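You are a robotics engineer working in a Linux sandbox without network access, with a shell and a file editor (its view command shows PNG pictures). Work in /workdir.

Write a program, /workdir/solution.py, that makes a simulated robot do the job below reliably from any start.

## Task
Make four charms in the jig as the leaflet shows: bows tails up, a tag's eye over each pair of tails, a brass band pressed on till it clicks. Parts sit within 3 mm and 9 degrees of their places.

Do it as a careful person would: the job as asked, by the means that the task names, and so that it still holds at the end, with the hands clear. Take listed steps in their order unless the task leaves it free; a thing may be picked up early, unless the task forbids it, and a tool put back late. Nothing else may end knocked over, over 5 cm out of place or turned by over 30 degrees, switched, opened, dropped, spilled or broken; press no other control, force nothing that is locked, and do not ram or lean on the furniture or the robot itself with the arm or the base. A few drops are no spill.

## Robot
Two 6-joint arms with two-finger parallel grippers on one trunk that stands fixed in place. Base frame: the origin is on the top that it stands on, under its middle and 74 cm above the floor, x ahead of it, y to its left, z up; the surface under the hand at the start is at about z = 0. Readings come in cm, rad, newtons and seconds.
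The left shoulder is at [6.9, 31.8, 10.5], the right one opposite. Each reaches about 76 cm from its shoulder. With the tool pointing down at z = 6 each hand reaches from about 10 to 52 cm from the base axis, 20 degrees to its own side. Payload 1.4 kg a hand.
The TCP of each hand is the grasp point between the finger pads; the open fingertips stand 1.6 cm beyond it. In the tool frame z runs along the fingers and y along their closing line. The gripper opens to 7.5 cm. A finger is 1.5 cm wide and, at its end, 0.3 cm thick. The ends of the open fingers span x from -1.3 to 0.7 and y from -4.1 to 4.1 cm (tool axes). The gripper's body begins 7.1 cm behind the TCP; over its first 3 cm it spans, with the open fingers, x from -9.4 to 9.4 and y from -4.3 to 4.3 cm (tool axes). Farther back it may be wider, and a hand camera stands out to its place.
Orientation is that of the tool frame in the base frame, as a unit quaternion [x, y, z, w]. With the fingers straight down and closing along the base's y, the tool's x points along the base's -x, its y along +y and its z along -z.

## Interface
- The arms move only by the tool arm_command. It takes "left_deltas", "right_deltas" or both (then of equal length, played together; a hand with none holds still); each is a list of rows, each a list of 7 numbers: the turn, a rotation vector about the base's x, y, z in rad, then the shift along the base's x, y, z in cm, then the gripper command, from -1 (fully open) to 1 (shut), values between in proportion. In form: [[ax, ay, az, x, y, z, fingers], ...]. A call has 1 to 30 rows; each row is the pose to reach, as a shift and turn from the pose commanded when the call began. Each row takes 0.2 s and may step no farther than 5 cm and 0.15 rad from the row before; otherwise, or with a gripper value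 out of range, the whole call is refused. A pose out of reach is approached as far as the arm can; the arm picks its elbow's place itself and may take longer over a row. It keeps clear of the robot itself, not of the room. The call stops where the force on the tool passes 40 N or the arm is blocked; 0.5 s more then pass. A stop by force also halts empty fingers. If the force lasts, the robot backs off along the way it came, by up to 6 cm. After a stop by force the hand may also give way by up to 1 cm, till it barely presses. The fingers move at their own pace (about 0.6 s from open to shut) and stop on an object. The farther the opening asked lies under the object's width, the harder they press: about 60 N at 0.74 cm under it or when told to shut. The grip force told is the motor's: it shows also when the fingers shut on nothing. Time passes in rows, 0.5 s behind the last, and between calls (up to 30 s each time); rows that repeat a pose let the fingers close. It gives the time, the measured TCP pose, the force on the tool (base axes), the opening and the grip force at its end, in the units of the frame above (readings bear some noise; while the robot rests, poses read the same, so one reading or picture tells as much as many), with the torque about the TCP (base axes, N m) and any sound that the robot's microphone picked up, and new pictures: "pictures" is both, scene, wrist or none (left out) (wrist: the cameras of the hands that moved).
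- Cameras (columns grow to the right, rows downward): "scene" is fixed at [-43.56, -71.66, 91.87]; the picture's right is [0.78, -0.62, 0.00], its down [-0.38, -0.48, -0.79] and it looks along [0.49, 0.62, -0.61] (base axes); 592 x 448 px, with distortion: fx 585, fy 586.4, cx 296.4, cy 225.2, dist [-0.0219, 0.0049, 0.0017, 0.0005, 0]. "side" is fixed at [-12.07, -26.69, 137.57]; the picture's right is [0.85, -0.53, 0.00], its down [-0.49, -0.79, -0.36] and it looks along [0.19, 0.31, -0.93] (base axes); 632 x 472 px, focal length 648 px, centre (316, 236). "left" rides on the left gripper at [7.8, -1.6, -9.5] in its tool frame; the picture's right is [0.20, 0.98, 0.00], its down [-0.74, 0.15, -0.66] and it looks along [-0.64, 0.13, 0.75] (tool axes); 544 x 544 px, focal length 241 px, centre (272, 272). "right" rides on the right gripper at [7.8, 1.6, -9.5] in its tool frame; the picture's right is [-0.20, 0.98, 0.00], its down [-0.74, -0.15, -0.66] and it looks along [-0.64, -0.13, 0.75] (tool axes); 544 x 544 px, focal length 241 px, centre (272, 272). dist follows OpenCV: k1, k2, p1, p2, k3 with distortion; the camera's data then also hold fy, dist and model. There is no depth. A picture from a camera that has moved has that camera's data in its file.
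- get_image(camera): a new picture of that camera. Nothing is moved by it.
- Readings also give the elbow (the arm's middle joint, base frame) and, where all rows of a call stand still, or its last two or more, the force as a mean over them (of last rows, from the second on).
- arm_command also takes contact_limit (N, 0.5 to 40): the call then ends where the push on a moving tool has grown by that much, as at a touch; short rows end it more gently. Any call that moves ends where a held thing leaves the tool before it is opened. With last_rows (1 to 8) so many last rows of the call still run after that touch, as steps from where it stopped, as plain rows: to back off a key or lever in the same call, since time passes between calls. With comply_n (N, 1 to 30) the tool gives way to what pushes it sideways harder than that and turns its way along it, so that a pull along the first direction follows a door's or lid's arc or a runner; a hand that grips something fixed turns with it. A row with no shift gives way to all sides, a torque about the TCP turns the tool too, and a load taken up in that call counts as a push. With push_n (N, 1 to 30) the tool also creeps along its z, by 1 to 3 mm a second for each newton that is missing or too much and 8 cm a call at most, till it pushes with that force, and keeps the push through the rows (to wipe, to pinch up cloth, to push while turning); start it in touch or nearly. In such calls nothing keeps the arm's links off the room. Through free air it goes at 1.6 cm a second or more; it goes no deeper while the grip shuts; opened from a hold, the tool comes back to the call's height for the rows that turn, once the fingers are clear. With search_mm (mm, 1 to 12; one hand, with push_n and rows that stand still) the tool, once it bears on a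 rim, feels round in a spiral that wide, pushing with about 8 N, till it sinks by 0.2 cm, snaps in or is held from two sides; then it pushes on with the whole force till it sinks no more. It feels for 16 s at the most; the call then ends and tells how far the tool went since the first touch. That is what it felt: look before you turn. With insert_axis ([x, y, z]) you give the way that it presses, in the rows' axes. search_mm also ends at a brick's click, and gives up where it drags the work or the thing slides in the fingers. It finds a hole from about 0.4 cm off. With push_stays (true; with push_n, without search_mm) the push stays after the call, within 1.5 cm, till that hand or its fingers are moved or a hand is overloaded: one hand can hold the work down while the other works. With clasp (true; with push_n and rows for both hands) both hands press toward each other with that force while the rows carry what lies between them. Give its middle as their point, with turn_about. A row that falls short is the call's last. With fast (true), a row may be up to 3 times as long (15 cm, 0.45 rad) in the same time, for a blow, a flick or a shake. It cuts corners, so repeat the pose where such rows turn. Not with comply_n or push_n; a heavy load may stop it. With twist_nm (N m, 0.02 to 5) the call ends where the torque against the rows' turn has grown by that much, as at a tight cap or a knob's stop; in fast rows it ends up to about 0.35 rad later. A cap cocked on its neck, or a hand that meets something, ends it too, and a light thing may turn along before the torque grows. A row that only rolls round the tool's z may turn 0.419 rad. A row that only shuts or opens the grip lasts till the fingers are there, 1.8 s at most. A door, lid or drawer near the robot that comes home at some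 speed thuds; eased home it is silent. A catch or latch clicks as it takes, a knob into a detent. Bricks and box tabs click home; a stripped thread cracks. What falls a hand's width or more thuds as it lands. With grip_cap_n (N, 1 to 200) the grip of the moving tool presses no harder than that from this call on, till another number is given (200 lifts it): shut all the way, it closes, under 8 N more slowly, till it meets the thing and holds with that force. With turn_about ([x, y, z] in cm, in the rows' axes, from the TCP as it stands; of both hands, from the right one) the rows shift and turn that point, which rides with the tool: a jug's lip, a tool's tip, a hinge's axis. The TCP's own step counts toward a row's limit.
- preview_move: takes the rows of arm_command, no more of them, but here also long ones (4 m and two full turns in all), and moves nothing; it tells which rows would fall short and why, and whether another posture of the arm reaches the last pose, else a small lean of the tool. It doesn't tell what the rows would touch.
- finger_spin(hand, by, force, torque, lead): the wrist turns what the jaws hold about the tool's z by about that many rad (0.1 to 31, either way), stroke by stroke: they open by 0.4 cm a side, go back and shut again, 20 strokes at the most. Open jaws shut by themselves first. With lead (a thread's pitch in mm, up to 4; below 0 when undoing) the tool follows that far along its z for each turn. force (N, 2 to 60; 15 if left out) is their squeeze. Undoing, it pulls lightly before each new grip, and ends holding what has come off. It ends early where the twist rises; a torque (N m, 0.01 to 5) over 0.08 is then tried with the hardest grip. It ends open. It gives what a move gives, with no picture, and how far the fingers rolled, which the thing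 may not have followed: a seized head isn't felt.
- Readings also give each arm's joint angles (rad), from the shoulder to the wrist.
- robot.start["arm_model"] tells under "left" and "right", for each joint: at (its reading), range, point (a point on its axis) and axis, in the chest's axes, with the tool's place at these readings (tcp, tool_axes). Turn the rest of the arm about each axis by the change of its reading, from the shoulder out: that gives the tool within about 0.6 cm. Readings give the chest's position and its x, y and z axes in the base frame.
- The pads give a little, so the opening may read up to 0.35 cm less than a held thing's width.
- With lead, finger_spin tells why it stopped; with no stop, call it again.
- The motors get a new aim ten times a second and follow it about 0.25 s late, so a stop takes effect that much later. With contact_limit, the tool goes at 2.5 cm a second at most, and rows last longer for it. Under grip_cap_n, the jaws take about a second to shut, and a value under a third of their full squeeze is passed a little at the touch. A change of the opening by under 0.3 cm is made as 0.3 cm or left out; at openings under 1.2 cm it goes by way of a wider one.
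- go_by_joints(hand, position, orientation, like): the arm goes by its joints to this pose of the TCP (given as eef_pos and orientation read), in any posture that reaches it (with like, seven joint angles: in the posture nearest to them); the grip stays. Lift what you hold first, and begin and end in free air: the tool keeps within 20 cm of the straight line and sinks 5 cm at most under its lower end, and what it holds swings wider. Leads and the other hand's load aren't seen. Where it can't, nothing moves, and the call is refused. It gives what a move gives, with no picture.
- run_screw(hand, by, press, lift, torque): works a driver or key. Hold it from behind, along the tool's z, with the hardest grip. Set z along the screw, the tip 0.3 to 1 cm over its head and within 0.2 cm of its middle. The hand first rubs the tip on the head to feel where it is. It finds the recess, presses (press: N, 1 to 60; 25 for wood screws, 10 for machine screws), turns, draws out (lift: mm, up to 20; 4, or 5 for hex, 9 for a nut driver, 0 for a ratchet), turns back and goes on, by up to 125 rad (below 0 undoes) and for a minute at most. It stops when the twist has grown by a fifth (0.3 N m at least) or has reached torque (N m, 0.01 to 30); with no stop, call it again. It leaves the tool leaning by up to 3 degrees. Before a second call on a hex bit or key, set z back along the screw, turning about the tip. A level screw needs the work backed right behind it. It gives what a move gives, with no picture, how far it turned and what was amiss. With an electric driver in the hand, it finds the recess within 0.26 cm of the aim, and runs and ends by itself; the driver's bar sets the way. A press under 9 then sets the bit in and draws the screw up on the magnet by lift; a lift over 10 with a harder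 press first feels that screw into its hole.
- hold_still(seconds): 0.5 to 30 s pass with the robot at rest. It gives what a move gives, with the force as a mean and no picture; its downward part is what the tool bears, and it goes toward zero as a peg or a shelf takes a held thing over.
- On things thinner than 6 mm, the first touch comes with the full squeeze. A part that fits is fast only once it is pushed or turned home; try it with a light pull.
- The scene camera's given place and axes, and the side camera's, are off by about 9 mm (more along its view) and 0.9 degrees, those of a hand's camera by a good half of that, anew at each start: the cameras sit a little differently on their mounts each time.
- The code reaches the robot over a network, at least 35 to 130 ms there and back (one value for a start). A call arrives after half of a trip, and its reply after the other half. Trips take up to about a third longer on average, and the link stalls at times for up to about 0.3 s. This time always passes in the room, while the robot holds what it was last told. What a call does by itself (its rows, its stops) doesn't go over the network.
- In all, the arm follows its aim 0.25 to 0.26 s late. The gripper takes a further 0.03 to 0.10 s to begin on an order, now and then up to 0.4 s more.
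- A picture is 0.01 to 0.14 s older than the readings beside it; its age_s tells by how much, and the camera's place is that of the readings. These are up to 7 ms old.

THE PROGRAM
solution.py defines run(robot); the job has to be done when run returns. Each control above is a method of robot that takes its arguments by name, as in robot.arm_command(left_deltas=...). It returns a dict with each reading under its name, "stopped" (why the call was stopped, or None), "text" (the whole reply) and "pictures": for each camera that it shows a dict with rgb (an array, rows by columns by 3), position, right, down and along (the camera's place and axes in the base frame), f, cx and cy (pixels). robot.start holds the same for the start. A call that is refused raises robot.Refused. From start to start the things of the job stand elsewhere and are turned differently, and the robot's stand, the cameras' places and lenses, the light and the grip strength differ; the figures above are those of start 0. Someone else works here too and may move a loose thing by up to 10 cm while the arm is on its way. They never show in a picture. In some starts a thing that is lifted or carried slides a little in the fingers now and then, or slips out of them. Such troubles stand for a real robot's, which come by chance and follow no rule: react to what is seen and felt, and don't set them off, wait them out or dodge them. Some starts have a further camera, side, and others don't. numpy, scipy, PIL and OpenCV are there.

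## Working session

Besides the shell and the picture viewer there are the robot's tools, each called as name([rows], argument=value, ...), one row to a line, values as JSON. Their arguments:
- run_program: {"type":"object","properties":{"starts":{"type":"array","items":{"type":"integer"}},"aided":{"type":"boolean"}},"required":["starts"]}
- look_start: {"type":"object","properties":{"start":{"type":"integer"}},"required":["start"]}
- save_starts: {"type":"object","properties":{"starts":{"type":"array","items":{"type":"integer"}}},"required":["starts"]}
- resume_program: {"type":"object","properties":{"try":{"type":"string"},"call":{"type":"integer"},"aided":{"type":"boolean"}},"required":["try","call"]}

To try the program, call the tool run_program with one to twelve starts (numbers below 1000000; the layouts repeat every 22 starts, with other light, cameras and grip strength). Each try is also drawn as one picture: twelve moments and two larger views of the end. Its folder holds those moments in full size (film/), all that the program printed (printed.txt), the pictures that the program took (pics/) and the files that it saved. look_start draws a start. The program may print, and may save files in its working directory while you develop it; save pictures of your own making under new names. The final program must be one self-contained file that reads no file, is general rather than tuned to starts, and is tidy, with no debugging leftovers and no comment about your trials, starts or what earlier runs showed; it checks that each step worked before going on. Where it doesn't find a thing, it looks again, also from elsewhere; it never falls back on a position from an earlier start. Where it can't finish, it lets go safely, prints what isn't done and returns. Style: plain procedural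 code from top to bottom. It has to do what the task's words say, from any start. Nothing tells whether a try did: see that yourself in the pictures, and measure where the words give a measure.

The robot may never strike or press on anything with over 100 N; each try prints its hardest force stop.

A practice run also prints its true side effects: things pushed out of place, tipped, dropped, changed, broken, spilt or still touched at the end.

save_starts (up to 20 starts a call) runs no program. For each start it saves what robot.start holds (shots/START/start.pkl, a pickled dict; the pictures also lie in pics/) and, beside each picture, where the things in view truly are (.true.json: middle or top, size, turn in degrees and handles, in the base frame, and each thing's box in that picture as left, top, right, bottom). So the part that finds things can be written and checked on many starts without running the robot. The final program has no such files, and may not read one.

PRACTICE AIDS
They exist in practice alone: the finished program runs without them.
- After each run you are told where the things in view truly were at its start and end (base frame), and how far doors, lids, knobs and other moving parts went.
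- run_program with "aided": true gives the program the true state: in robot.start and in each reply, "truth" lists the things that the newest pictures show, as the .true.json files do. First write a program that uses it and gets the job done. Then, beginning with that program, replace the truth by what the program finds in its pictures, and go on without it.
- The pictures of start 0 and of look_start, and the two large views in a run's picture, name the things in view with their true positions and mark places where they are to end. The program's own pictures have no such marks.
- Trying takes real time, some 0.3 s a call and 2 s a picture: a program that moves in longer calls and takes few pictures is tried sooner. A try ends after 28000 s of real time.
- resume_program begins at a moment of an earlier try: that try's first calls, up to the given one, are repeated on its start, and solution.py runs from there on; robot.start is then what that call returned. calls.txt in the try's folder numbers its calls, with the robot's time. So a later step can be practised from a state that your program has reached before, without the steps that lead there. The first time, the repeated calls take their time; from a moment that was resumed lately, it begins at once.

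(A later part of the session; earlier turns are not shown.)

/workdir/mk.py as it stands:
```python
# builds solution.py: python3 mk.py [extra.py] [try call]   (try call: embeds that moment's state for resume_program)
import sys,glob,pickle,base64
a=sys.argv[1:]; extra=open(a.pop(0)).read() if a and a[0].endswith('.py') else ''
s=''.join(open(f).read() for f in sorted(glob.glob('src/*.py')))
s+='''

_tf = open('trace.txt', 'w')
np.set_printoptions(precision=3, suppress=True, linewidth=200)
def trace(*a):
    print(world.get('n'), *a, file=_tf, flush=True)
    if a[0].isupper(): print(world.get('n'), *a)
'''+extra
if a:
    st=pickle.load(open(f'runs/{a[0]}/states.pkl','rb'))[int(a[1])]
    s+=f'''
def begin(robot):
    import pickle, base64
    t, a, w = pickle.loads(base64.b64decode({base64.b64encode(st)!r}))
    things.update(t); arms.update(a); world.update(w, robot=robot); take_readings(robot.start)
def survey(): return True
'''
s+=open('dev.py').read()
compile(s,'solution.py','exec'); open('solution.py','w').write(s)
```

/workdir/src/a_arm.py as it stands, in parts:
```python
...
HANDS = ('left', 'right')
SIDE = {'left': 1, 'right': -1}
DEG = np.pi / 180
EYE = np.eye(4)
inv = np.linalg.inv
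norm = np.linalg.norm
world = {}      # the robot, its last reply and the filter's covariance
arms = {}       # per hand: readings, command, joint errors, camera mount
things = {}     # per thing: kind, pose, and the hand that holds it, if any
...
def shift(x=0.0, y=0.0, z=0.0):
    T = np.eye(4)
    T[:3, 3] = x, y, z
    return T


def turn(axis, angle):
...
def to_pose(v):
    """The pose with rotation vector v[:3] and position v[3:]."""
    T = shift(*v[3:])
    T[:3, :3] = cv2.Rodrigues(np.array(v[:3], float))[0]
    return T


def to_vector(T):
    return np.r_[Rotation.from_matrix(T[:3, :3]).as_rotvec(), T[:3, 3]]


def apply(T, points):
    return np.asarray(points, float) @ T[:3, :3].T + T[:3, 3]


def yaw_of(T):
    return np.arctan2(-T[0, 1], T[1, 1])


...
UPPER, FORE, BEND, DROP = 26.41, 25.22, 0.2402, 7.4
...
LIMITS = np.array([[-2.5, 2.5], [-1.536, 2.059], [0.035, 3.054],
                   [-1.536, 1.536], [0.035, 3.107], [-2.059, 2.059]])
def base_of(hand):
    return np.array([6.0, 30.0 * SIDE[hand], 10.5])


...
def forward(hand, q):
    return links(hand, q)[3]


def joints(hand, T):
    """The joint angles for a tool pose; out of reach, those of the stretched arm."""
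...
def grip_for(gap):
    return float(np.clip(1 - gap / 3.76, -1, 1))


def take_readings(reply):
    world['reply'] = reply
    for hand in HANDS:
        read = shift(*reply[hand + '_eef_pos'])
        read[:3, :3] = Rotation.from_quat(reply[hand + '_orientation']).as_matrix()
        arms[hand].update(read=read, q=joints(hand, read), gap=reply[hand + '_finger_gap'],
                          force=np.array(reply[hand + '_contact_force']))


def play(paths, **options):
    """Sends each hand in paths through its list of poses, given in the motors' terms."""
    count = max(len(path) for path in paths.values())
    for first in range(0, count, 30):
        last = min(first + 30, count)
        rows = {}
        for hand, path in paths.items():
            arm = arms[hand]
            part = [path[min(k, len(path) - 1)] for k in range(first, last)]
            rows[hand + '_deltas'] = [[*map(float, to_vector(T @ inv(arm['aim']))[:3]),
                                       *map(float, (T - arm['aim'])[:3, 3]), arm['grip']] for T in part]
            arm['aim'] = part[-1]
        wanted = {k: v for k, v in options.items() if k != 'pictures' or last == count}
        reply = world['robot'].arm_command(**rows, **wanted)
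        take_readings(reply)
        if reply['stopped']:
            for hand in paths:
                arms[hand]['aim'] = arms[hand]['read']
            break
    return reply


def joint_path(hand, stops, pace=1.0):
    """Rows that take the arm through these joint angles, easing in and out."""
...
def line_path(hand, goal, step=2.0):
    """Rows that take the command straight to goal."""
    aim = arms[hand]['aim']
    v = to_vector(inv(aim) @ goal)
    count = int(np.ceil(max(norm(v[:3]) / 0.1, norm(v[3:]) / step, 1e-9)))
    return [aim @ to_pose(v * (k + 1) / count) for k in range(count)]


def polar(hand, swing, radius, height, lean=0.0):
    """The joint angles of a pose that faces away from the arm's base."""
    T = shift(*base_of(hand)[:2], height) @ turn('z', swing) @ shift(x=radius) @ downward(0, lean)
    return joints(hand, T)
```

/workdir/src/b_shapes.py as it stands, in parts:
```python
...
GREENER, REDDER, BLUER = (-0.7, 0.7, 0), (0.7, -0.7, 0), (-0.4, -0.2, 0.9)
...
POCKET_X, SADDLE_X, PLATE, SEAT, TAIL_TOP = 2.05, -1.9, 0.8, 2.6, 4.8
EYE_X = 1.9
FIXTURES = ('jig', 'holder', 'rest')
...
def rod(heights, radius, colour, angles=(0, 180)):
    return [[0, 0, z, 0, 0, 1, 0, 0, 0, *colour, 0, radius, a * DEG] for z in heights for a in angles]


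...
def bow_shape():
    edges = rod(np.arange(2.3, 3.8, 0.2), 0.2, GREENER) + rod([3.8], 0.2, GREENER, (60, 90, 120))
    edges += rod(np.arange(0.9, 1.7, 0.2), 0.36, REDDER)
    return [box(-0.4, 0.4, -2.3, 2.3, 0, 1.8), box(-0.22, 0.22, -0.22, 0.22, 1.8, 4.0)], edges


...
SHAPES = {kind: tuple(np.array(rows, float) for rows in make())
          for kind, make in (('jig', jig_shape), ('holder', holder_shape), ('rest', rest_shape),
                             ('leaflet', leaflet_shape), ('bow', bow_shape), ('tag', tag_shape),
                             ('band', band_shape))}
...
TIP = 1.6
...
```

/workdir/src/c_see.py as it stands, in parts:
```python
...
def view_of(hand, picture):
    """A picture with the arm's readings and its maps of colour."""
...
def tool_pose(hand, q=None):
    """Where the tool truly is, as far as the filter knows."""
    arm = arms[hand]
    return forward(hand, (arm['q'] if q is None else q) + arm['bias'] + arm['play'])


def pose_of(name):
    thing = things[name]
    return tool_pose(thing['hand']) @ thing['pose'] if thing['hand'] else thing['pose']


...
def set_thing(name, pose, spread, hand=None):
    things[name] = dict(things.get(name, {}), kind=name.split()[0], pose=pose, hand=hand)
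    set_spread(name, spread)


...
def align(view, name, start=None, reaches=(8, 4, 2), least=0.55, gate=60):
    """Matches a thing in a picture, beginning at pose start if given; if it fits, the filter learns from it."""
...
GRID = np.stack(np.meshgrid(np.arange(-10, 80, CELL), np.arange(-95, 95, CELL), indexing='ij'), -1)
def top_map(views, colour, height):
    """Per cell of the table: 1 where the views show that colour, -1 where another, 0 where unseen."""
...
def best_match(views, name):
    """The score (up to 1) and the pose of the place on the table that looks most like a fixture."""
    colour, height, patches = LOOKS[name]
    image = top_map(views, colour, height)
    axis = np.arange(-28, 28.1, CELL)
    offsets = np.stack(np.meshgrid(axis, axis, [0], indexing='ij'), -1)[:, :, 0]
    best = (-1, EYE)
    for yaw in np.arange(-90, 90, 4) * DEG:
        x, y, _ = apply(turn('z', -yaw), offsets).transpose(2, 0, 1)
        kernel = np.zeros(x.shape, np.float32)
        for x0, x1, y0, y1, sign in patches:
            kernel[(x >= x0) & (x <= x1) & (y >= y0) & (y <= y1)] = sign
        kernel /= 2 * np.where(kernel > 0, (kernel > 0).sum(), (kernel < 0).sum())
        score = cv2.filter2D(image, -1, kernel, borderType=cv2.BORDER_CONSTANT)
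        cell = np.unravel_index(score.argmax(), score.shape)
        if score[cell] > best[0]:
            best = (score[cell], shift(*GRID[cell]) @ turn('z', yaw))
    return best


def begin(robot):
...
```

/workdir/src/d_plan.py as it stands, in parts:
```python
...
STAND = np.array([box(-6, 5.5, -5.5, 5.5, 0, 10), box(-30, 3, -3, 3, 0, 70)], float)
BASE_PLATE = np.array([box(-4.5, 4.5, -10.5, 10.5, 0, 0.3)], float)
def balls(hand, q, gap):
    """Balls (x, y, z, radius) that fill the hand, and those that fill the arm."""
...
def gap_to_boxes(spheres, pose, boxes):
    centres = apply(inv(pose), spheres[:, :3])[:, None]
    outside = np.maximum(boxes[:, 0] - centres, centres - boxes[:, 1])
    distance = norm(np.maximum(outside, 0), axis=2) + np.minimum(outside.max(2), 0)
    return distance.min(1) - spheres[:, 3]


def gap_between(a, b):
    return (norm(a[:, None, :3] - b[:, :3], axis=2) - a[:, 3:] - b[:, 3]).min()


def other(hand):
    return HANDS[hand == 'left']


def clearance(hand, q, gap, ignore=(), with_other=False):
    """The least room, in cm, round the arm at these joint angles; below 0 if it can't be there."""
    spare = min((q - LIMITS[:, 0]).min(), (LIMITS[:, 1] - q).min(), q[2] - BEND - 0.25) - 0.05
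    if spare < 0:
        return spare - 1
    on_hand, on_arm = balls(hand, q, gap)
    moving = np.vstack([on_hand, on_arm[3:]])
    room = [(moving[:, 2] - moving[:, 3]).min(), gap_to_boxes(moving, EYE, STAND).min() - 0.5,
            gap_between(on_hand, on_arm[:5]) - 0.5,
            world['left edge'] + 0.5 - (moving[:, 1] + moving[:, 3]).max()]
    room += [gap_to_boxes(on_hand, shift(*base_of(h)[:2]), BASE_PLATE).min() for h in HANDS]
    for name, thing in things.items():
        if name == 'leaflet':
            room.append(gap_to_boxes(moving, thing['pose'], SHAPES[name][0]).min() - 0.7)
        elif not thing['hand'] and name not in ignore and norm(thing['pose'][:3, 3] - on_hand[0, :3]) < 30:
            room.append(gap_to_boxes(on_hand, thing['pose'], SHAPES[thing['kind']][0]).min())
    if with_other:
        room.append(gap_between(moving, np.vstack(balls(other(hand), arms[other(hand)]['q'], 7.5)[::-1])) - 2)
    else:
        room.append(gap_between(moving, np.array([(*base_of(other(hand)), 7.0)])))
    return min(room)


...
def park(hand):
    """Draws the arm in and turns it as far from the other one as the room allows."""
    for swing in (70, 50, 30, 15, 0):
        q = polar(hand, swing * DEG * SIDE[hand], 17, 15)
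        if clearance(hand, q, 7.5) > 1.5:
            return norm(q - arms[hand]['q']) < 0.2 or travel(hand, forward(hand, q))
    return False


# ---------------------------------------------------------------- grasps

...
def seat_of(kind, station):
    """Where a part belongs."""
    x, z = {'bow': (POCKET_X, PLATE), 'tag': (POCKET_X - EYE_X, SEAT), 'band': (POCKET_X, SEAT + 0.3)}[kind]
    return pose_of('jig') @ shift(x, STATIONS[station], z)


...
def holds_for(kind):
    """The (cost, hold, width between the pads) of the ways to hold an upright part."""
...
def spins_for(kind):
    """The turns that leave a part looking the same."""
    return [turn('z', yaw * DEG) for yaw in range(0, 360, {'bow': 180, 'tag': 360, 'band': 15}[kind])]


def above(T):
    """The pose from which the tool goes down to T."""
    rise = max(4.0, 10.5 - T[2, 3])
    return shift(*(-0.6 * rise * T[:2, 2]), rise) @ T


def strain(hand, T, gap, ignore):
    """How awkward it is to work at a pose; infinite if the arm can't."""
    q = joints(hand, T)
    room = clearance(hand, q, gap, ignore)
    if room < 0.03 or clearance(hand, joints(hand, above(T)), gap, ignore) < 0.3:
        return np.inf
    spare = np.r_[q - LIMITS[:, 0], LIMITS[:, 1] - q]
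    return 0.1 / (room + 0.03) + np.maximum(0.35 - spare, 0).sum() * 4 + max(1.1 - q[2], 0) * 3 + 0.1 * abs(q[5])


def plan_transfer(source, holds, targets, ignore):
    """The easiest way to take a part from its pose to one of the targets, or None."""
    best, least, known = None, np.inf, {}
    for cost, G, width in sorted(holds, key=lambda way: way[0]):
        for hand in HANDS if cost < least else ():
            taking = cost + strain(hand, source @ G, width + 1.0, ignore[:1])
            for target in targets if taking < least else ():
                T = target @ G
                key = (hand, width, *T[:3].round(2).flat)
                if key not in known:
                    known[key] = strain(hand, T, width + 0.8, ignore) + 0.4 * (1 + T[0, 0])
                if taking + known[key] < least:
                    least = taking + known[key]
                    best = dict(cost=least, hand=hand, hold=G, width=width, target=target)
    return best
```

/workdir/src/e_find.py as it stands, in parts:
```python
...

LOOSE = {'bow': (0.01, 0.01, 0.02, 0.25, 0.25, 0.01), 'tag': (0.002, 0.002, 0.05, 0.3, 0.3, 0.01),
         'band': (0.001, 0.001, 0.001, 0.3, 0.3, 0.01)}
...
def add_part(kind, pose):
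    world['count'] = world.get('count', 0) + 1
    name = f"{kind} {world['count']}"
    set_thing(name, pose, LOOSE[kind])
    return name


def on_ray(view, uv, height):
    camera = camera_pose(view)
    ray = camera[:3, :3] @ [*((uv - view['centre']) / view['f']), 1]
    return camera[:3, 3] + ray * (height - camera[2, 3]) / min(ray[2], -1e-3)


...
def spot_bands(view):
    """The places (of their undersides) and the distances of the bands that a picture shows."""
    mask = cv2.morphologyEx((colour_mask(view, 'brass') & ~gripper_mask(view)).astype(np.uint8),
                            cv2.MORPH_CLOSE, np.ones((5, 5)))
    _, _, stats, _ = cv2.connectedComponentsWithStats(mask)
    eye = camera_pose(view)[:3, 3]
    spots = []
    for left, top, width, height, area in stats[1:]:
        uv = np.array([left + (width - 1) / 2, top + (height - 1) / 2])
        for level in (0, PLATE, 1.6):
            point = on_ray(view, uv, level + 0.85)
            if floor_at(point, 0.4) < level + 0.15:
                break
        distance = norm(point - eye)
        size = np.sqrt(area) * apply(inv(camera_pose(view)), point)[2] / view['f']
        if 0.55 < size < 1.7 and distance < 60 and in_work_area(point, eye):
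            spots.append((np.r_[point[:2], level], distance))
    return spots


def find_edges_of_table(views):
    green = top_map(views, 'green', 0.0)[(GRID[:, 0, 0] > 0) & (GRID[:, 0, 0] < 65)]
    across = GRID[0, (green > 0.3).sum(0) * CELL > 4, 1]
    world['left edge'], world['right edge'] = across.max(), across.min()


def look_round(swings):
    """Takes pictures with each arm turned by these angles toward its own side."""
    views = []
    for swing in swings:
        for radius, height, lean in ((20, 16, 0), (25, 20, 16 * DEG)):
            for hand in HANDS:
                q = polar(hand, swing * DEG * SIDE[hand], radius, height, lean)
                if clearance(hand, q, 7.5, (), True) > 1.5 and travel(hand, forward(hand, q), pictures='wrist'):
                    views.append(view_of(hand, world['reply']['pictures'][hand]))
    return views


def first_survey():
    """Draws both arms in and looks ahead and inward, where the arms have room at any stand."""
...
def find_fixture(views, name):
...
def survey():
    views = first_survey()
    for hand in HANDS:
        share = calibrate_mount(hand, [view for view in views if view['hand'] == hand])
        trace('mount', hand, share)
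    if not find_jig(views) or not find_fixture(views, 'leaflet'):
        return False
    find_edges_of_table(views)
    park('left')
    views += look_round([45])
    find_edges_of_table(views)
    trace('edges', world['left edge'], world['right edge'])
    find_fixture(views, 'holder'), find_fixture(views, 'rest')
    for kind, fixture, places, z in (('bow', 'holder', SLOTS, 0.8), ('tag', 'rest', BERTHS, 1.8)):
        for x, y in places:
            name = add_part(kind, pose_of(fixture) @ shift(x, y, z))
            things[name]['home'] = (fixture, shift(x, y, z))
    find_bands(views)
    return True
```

```bash
cd /workdir && cp -r src old/src_010 && python3 - <<'E'
import re
def sub(f,a,b):
    s=open(f).read(); assert s.count(a)==1,(f,a,s.count(a)); open(f,'w').write(s.replace(a,b))
sub('src/a_arm.py','''def take_readings(reply):''','''def require(condition, trouble):
    if not condition:
        raise RuntimeError(trouble)


def take_readings(reply):''')
sub('src/a_arm.py','''        if reply['stopped']:
            for hand in paths:
                arms[hand]['aim'] = arms[hand]['read']
            break
    return reply
''','''        if reply['stopped'] or 'out of reach' in reply['text']:
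            for arm in arms.values():
                arm['aim'] = arm['read']
            raise RuntimeError('the arm was stopped')
    return reply
''')
sub('src/b_shapes.py',"rod(np.arange(2.3, 3.8, 0.2), 0.2, GREENER) + rod([3.8], 0.2","rod(np.arange(2.3, 3.6, 0.2), 0.2, GREENER) + rod([3.64], 0.2")
sub('src/c_see.py','''    image = top_map(views, colour, height)
''','''    image = top_map(views, colour, height)
    for known in set(FIXTURES) & set(things) - {name}:
        x, y, _ = apply(inv(pose_of(known)), np.dstack([GRID, image])).transpose(2, 0, 1)
        image[(abs(x) < SHAPES[known][0][0, 1, 0] + 1) & (abs(y) < SHAPES[known][0][0, 1, 1] + 1)] = -1
''')
s=open('src/d_plan.py').read()
a=s.index('def clearance'); b=s.index('# ---------------------------------------------------------------- grasps')
s=s[:a]+'''def clearance(hand, q, gap, ignore=(), other_q=None):
    """The least room, in cm, round the arm at these joint angles; below 0 if it can't be there."""
    spare = min((q - LIMITS[:, 0]).min(), (LIMITS[:, 1] - q).min(), q[2] - BEND - 0.25) - 0.05
    if spare < 0:
        return spare - 1
    on_hand, on_arm = balls(hand, q, gap)
    moving = np.vstack([on_hand, on_arm[3:]])
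    other_arm = np.vstack(balls(other(hand), arms[other(hand)]['q'] if other_q is None else other_q, 7.5))
    room = [(moving[:, 2] - moving[:, 3]).min(), gap_to_boxes(moving, EYE, STAND).min() - 0.5,
            gap_between(on_hand, on_arm[:5]) - 0.5, gap_between(moving, other_arm) - 2,
            world['left edge'] + 0.5 - (moving[:, 1] + moving[:, 3]).max()]
    room += [gap_to_boxes(on_hand, shift(*base_of(h)[:2]), BASE_PLATE).min() for h in HANDS]
    for name, thing in things.items():
        if name == 'leaflet':
            room.append(gap_to_boxes(moving, thing['pose'], SHAPES[name][0]).min() - 0.7)
        elif not thing['hand'] and name not in ignore and norm(thing['pose'][:3, 3] - on_hand[0, :3]) < 30:
            room.append(gap_to_boxes(on_hand, thing['pose'], SHAPES[thing['kind']][0]).min())
    return min(room)


def route(hand, goal):
    """Joint angles to pass through on the way to goal, or None."""
    arm = arms[hand]
    start = joints(hand, tool_pose(hand))
    gap = max(arm['gap'], (1 - arm['grip']) * 3.76)
    if clearance(hand, goal, gap) < 0:
        return None
    need = min(1.0, clearance(hand, start, gap) - 0.3, clearance(hand, goal, gap) - 0.3)
    lowest = min(forward(hand, start)[2, 3], forward(hand, goal)[2, 3], 10) - 0.7

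    def free(a, b):
        return all(forward(hand, q)[2, 3] > lowest and clearance(hand, q, gap) > need
                   for q in np.linspace(a, b, int(abs(a - b).max() / 0.07) + 3)[1:])

    vias = [polar(hand, swing * DEG, radius, height, lean * DEG) for swing in range(-100, 101, 20)
            for radius, height, lean in ((18, 15, 0), (24, 16, 10), (32, 16, 20))]
    vias.sort(key=lambda q: norm(q - start) + norm(q - goal))
    drawn_in = [[polar(hand, q[0], radius, 15) for q in (start, goal)] for radius in (24, 18)]
    for stops in [[]] + [[q] for q in vias[:12]] + drawn_in:
        if all(free(a, b) for a, b in zip([start, *stops], [*stops, goal])):
            return [*stops, goal]
    return None


def travel(hand, goal, **options):
    """Takes the tool through free air to a pose; False if there is no way."""
    stops = route(hand, joints(hand, goal))
    trace('travel', hand, goal[:3, 3], stops and len(stops))
    if stops:
        pace = 0.8 if any(thing['hand'] == hand for thing in things.values()) else 1.0
        play({hand: joint_path(hand, [q - arms[hand]['bias'] for q in stops], pace)}, **options)
    return bool(stops)


def parking(hand):
    """The joint angles of the arm drawn in and turned as far from the other one as the room allows."""
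    far_off = polar(other(hand), -SIDE[hand] * np.pi / 2, 20, 16)
    choices = [polar(hand, swing * DEG * SIDE[hand], 20, 16) for swing in (70, 55, 40, 25, 10, 0)]
    return next((q for q in choices if clearance(hand, q, 7.5, (), far_off) > 1.5), choices[-1])


def park(hand):
    q = parking(hand)
    require(norm(q - arms[hand]['q']) < 0.2 or travel(hand, forward(hand, q)), 'the idle arm has no way back')


'''+s[b:]
s=s.replace('''def strain(hand, T, gap, ignore):''','''def strain(hand, T, gap, ignore, other_q):''')
s=s.replace('''clearance(hand, q, gap, ignore)
    if room < 0.03 or clearance(hand, joints(hand, above(T)), gap, ignore) < 0.3:''','''clearance(hand, q, gap, ignore, other_q)
    if room < 0.03 or clearance(hand, joints(hand, above(T)), gap, ignore, other_q) < 0.3:''')
s=s.replace("    best, least, known = None, np.inf, {}\n","    best, least, known = None, np.inf, {}\n    idle = {hand: parking(other(hand)) for hand in HANDS}\n")
s=s.replace("width + 1.0, ignore[:1])","width + 1.0, ignore[:1], idle[hand])").replace("width + 0.8, ignore)","width + 0.8, ignore, idle[hand])")
open('src/d_plan.py','w').write(s)
sub('src/e_find.py',"clearance(hand, q, 7.5, (), True)","clearance(hand, q, 7.5)")
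sub('src/e_find.py',"LOOSE = {'bow': (0.01, 0.01, 0.02, 0.25, 0.25, 0.01)","LOOSE = {'bow': (0.01, 0.01, 0.02, 0.08, 0.08, 0.01)")
sub('src/e_find.py','''    views = []
    for swing in swings:
        for radius, height, lean in ((20, 16, 0), (25, 20, 16 * DEG)):
            for hand in HANDS:
                q = polar(hand, swing * DEG * SIDE[hand], radius, height, lean)
                if clearance(hand, q, 7.5) > 1.5 and travel(hand, forward(hand, q), pictures='wrist'):
                    views.append(view_of(hand, world['reply']['pictures'][hand]))
    return views
''','''    views = []
    for hand in HANDS[::-1]:
        park(other(hand))
        arms[hand]['grip'] = -1.0
        for swing in swings:
            for radius, height, lean in ((20, 16, 0), (25, 20, 16 * DEG)):
                q = polar(hand, swing * DEG * SIDE[hand], radius, height, lean)
                if clearance(hand, q, 7.5) > 1.5 and travel(hand, forward(hand, q), pictures='wrist'):
                    views.append(view_of(hand, world['reply']['pictures'][hand]))
    return views
''')
sub('src/e_find.py','''    park('left')
    views += look_round([45])
    find_edges_of_table(views)
    trace('edges', world['left edge'], world['right edge'])
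    find_fixture(views, 'holder'), find_fixture(views, 'rest')
''','''    for swings in ([45], [-20, 20, 70]):
        views += look_round(swings)
        find_edges_of_table(views)
        trace('edges', world['left edge'], world['right edge'])
        if all([name in things or find_fixture(views, name) for name in ('holder', 'rest')]):
            break
    else:
        return False
''')
sub('src/e_find.py','''        distance = norm(point - eye)
''','''        distance = norm(point - eye)
        if any(norm(on_ray(view, uv, SEAT + 1)[:2] - thing['pose'][:2, 3]) < 1.5
               for thing in things.values() if 'station' in thing):
            continue
''')
E
cat > src/f_job.py <<'E'


# ---------------------------------------------------------------- fine moves

def look(hand, names=()):
    """Learns from the hand's newest picture; gives the view and those of the named things that it shows."""
    view = view_of(hand, world['reply']['pictures'][hand])
    near = [name for name in FIXTURES if norm(pose_of(name)[:2, 3] - tool_pose(hand)[:2, 3]) < 30]
    seen = [name for name in near if align(view, name)]
    return view, seen + [name for name in names if align(view, name, None, (6, 3, 2))]


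def move(hand, goal, step=2.0, **options):
    """Goes straight to a pose nearby, making up for the joints' known errors and their friction."""
    arm = arms[hand]
    change = joints(hand, goal) - joints(hand, tool_pose(hand))
    lag = 0.4 * (joints(hand, arm['aim']) - arm['q']) + 0.0045 * np.tanh(change / 0.008)
    play({hand: line_path(hand, forward(hand, arm['q'] + change + lag), step)}, pictures='wrist', **options)


def miss_of(hand, goal):
    return ((tool_pose(hand) - goal) @ shift(z=TIP))[:3, 3]


def servo(hand, goal_of, names, tolerance, tries):
    """Moves and looks until the tool is at a goal that the pictures refine; gives the things last seen."""
    for _ in range(tries):
        move(hand, goal_of())
        seen = look(hand, names)[1]
        miss = miss_of(hand, goal_of())
        trace('miss', miss, arms[hand]['force'], seen)
        if norm(miss[:2]) < tolerance and abs(miss[2]) < 1.5 * tolerance:
            break
    return seen


def set_fingers(hand, gap, **options):
    arms[hand]['grip'] = grip_for(gap)
    play({hand: [arms[hand]['aim']] * 2}, pictures='wrist', **options)


def rise(hand):
    start = tool_pose(hand)
    move(hand, shift(z=2.2) @ start, 0.8)
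    move(hand, above(start))


# ---------------------------------------------------------------- the job

SQUEEZE = {'bow': 15, 'tag': 200, 'band': 200}
ENTRY = {'bow': 0.9, 'tag': 2.2, 'band': 1.9}       # height over its seat at which a part meets the jig or the tails
DESCENT = {'bow': (0.6, 0.3, 0), 'tag': (1.95, 1.6, 1.0, 0.4, 0), 'band': (1.6, 1.1, 0.3)}
ORDER = [(kind, 0) for kind in ('bow', 'tag', 'band')] + [(kind, k) for kind in ('bow', 'tag', 'band') for k in (1, 2, 3)]


def parts_at(station):
    return [name for name in things if things[name].get('station') == station]


def find_again(hand, name):
    view, seen = look(hand)
    thing = things[name]
    if 'home' in thing:
        fixture, place = thing['home']
        if fixture not in seen:
            trace('MOVED', fixture)
            if not find_fixture([view], fixture):
                return False
        set_thing(name, pose_of(fixture) @ place, LOOSE[thing['kind']])
    else:
        spots = [point for point, _ in spot_bands(view) if norm(point - thing['pose'][:3, 3]) < 2.5]
        if not spots:
            trace('GONE', name, thing['pose'][:3, 3])
            del things[name]
            for point, distance in spot_bands(view):
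                if distance < 35 and all(norm(point[:2] - t['pose'][:2, 3]) > 3 for t in things.values() if t['kind'] in LOOSE):
                    add_part('band', shift(*point))
            return False
        set_thing(name, shift(*min(spots, key=lambda point: norm(point - thing['pose'][:3, 3]))), LOOSE['band'])
    return align(view, name, None, (6, 3, 2), 0.45)


def holding(hand, plan):
    return plan['width'] - 0.3 < arms[hand]['gap'] < plan['width'] + 0.2


def pick(name, plan):
    hand, G, kind = plan['hand'], plan['hold'], things[name]['kind']
    park(other(hand))
    arms[hand]['grip'] = grip_for(plan['width'] + 1.0)
    require(travel(hand, above(pose_of(name) @ G), pictures='wrist'), f'no way leads to the {kind}')
    require(find_again(hand, name), f'the {kind} is not where it was')
    for height, tolerance, tries in ((4.0, 0.5, 1), (1.8, 0.2, 3), (0, 0.12, 4)):
        seen = servo(hand, lambda: shift(z=height) @ pose_of(name) @ G, [name], tolerance, tries)
        if name not in seen:
            trace('UNSEEN', name, height)
    lying = things.pop(name)
    set_fingers(hand, 0, grip_cap_n=SQUEEZE[kind])
    things[name] = lying
    require(holding(hand, plan), f'the fingers missed the {kind}')
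    look(hand)
    off = to_vector(inv(tool_pose(hand)) @ pose_of(name) @ G)
    trace('closed', name, arms[hand]['gap'], off)
    things[name].pop('home', None)
    things[name]['gripped'] = to_pose(off * [0, 1, kind == 'bow', 1, 0, 1]) @ inv(G)
    set_thing(name, things[name]['gripped'], (0.01, 0.01, 0.01, 0.1, 0.1, 0.1), hand)
    rise(hand)
    require(holding(hand, plan), f'the {kind} slipped')


def track(hand, name):
    view, _ = look(hand)
    if things[name]['kind'] == 'tag':
        set_thing(name, things[name]['pose'], (0.02, 0.1, 0.01, 0.1, 0.05, 0.05), hand)
        ok = align(view, name)
        trace('track', ok, to_vector(inv(things[name]['gripped']) @ things[name]['pose']))


def insert(name, plan, station):
    hand, kind = plan['hand'], things[name]['kind']
    spin = turn('z', yaw_of(inv(seat_of(kind, station)) @ plan['target']))
    key = (EYE_X if kind == 'tag' else 0, 0, 0)

    def goal(z, aside=(0, 0)):
        seat = seat_of(kind, station) @ spin
        T = seat @ plan['hold']
        T = turn('z', yaw_of(inv(T @ things[name]['pose']) @ seat)) @ T
        return shift(*(apply(seat, key) - apply(T @ things[name]['pose'], key) + [*aside, z])) @ T

    def tilt():
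        return to_vector(inv(things[name]['gripped']) @ things[name]['pose'])[1]

    require(travel(hand, above(goal(0)), pictures='wrist'), 'no way leads to the jig')
    require(holding(hand, plan), f'the {kind} slipped')
    track(hand, name)
    for aside in ((0, 0), (0, 0), (-0.15, 0), (0.15, 0), (0, 0.15), (0, -0.15)):
        servo(hand, lambda: goal(ENTRY[kind] + 1.2, aside), [], 0.25, 2)
        track(hand, name)
        servo(hand, lambda: goal(ENTRY[kind] + 0.25, aside), [], 0.08, 6)
        require(holding(hand, plan), f'the {kind} slipped')
        before = tilt()
        for z in DESCENT[kind]:
            wanted = goal(z, aside if z > ENTRY[kind] - 0.5 else (0, 0))
            move(hand, wanted, 0.4)
            track(hand, name)
            short = miss_of(hand, goal(z))
            trace('down', name, z, short, arms[hand]['force'])
            if short[2] > 0.55 or (before - tilt() > 0.12 and z > 0.9):
                trace('BLOCKED', name, z, short, before, tilt())
                move(hand, shift(z=1.5) @ tool_pose(hand), 0.8)
                break
        else:
            return
    raise RuntimeError(f'the {kind} does not go in')


def press(hand):
    """Pushes the band down, a little harder each time, until it clicks."""
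    arm = arms[hand]
    for _ in range(14):
        reply = play({hand: line_path(hand, shift(z=-0.5) @ arm['aim'], 0.25)})
        trace('press', arm['force'], arm['read'][:3, 3], reply.get('heard'))
        if 'snap' in str(reply.get('heard')) or arm['force'][2] > 34:
            break
    trace('pressed', arm['force'][2], reply.get('heard'))
    play({hand: line_path(hand, shift(z=-0.3) @ arm['read'], 1.0)}, pictures='wrist')
    require('snap' in str(reply.get('heard')), 'the band did not click')


def fit_part(kind, station):
    for _ in range(5):
        targets = [seat_of(kind, station) @ spin for spin in spins_for(kind)]
        loose = [name for name in things if things[name]['kind'] == kind and 'station' not in things[name]]
        plans = {name: plan_transfer(pose_of(name), holds_for(kind), targets, [name, *parts_at(station)]) for name in loose}
        plans = {name: plan for name, plan in plans.items() if plan}
        if not plans:
            trace('NOPLAN', kind, station, loose)
            return False
        name = min(plans, key=lambda n: plans[n]['cost'] + things[n].get('doubt', 0))
        plan = plans[name]
        hand = plan['hand']
        trace('plan', name, station, hand, plan['cost'], plan['hold'][:3, 2], plan['width'])
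        try:
            pick(name, plan)
            insert(name, plan, station)
            if kind == 'band':
                press(hand)
            set_fingers(hand, plan['width'] + 0.9)
            set_thing(name, seat_of(kind, station), (0.02, 0.02, 0.03, 0.15, 0.15, 0.02))
            things[name]['station'] = station
            look(hand, [name])
            rise(hand)
            ok = name in look(hand, [name])[1]
            trace('result', name, ok, to_vector(inv(seat_of(kind, station)) @ pose_of(name)))
            return True
        except RuntimeError as trouble:
            trace('TROUBLE', name, trouble, arms[hand]['gap'])
            if name in things and things[name]['hand']:
                del things[name]
            set_fingers(hand, plan['width'] + 1.0)
            rise(hand)
            play({hand: [arms[hand]['aim']]}, pictures='both')
    return False


def run(robot):
    begin(robot)
    if not survey():
        print('Not done: the jig, the leaflet or the parts were not found.')
        return
    failed = set()
    for kind, station in ORDER:
        if station not in failed and not fit_part(kind, station):
            failed.add(station)
            print(f'Not done: charm {station + 1} has no {kind}.')
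    for hand in HANDS:
        park(hand)
    play({hand: [arms[hand]['aim']] for hand in HANDS}, pictures='both')
E
sed -i '/lying = things.pop(name)/d;/things\[name\] = lying/d' src/f_job.py
python3 mk.py && cat t3.py | head -40
```

```text
from lib import *
import sys,time
VERB[0]=False
for s in eval(sys.argv[1]):
    L=load(f'007_start{s}'); start_from(L)
    V=views_from(L,range(2,10))
    sh=[calibrate_mount(h,[v for v in V if v['hand']==h]) for h in HANDS]
    W=[v for v in V if (v['hand']=='left')==(v['k']<6)]
    find_jig(W); find_fixture(V,'leaflet'); find_edges_of_table(V); find_fixture(V,'holder'); find_fixture(V,'rest'); find_bands(V)
    for x, y in SLOTS: add_part('bow', pose_of('holder') @ shift(x, y, 0.8))
    for x, y in BERTHS: add_part('tag', pose_of('rest') @ shift(x, y, 1.8))
    print(s,xyy(pose_of('jig')))
    for kind in ('bow','tag','band'):
        t0=time.time(); out=[]
        for st in (0,3):
            o=[plan_transfer(pose_of(n),holds_for(kind),[seat_of(kind,st)@sp for sp in spins_for(kind)],[n]) for n in things if things[n]['kind']==kind]
            out.append(' '.join('%.1f%s%d%s'%(p['cost'],p['hand'][0],np.degrees(np.arcsin(-p['hold'][2,0])).round(),'E'*(p['width']>5)) if p else '-' for p in o))
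        print('   ',kind,' | '.join(out),'%.1fs'%(time.time()-t0))
```

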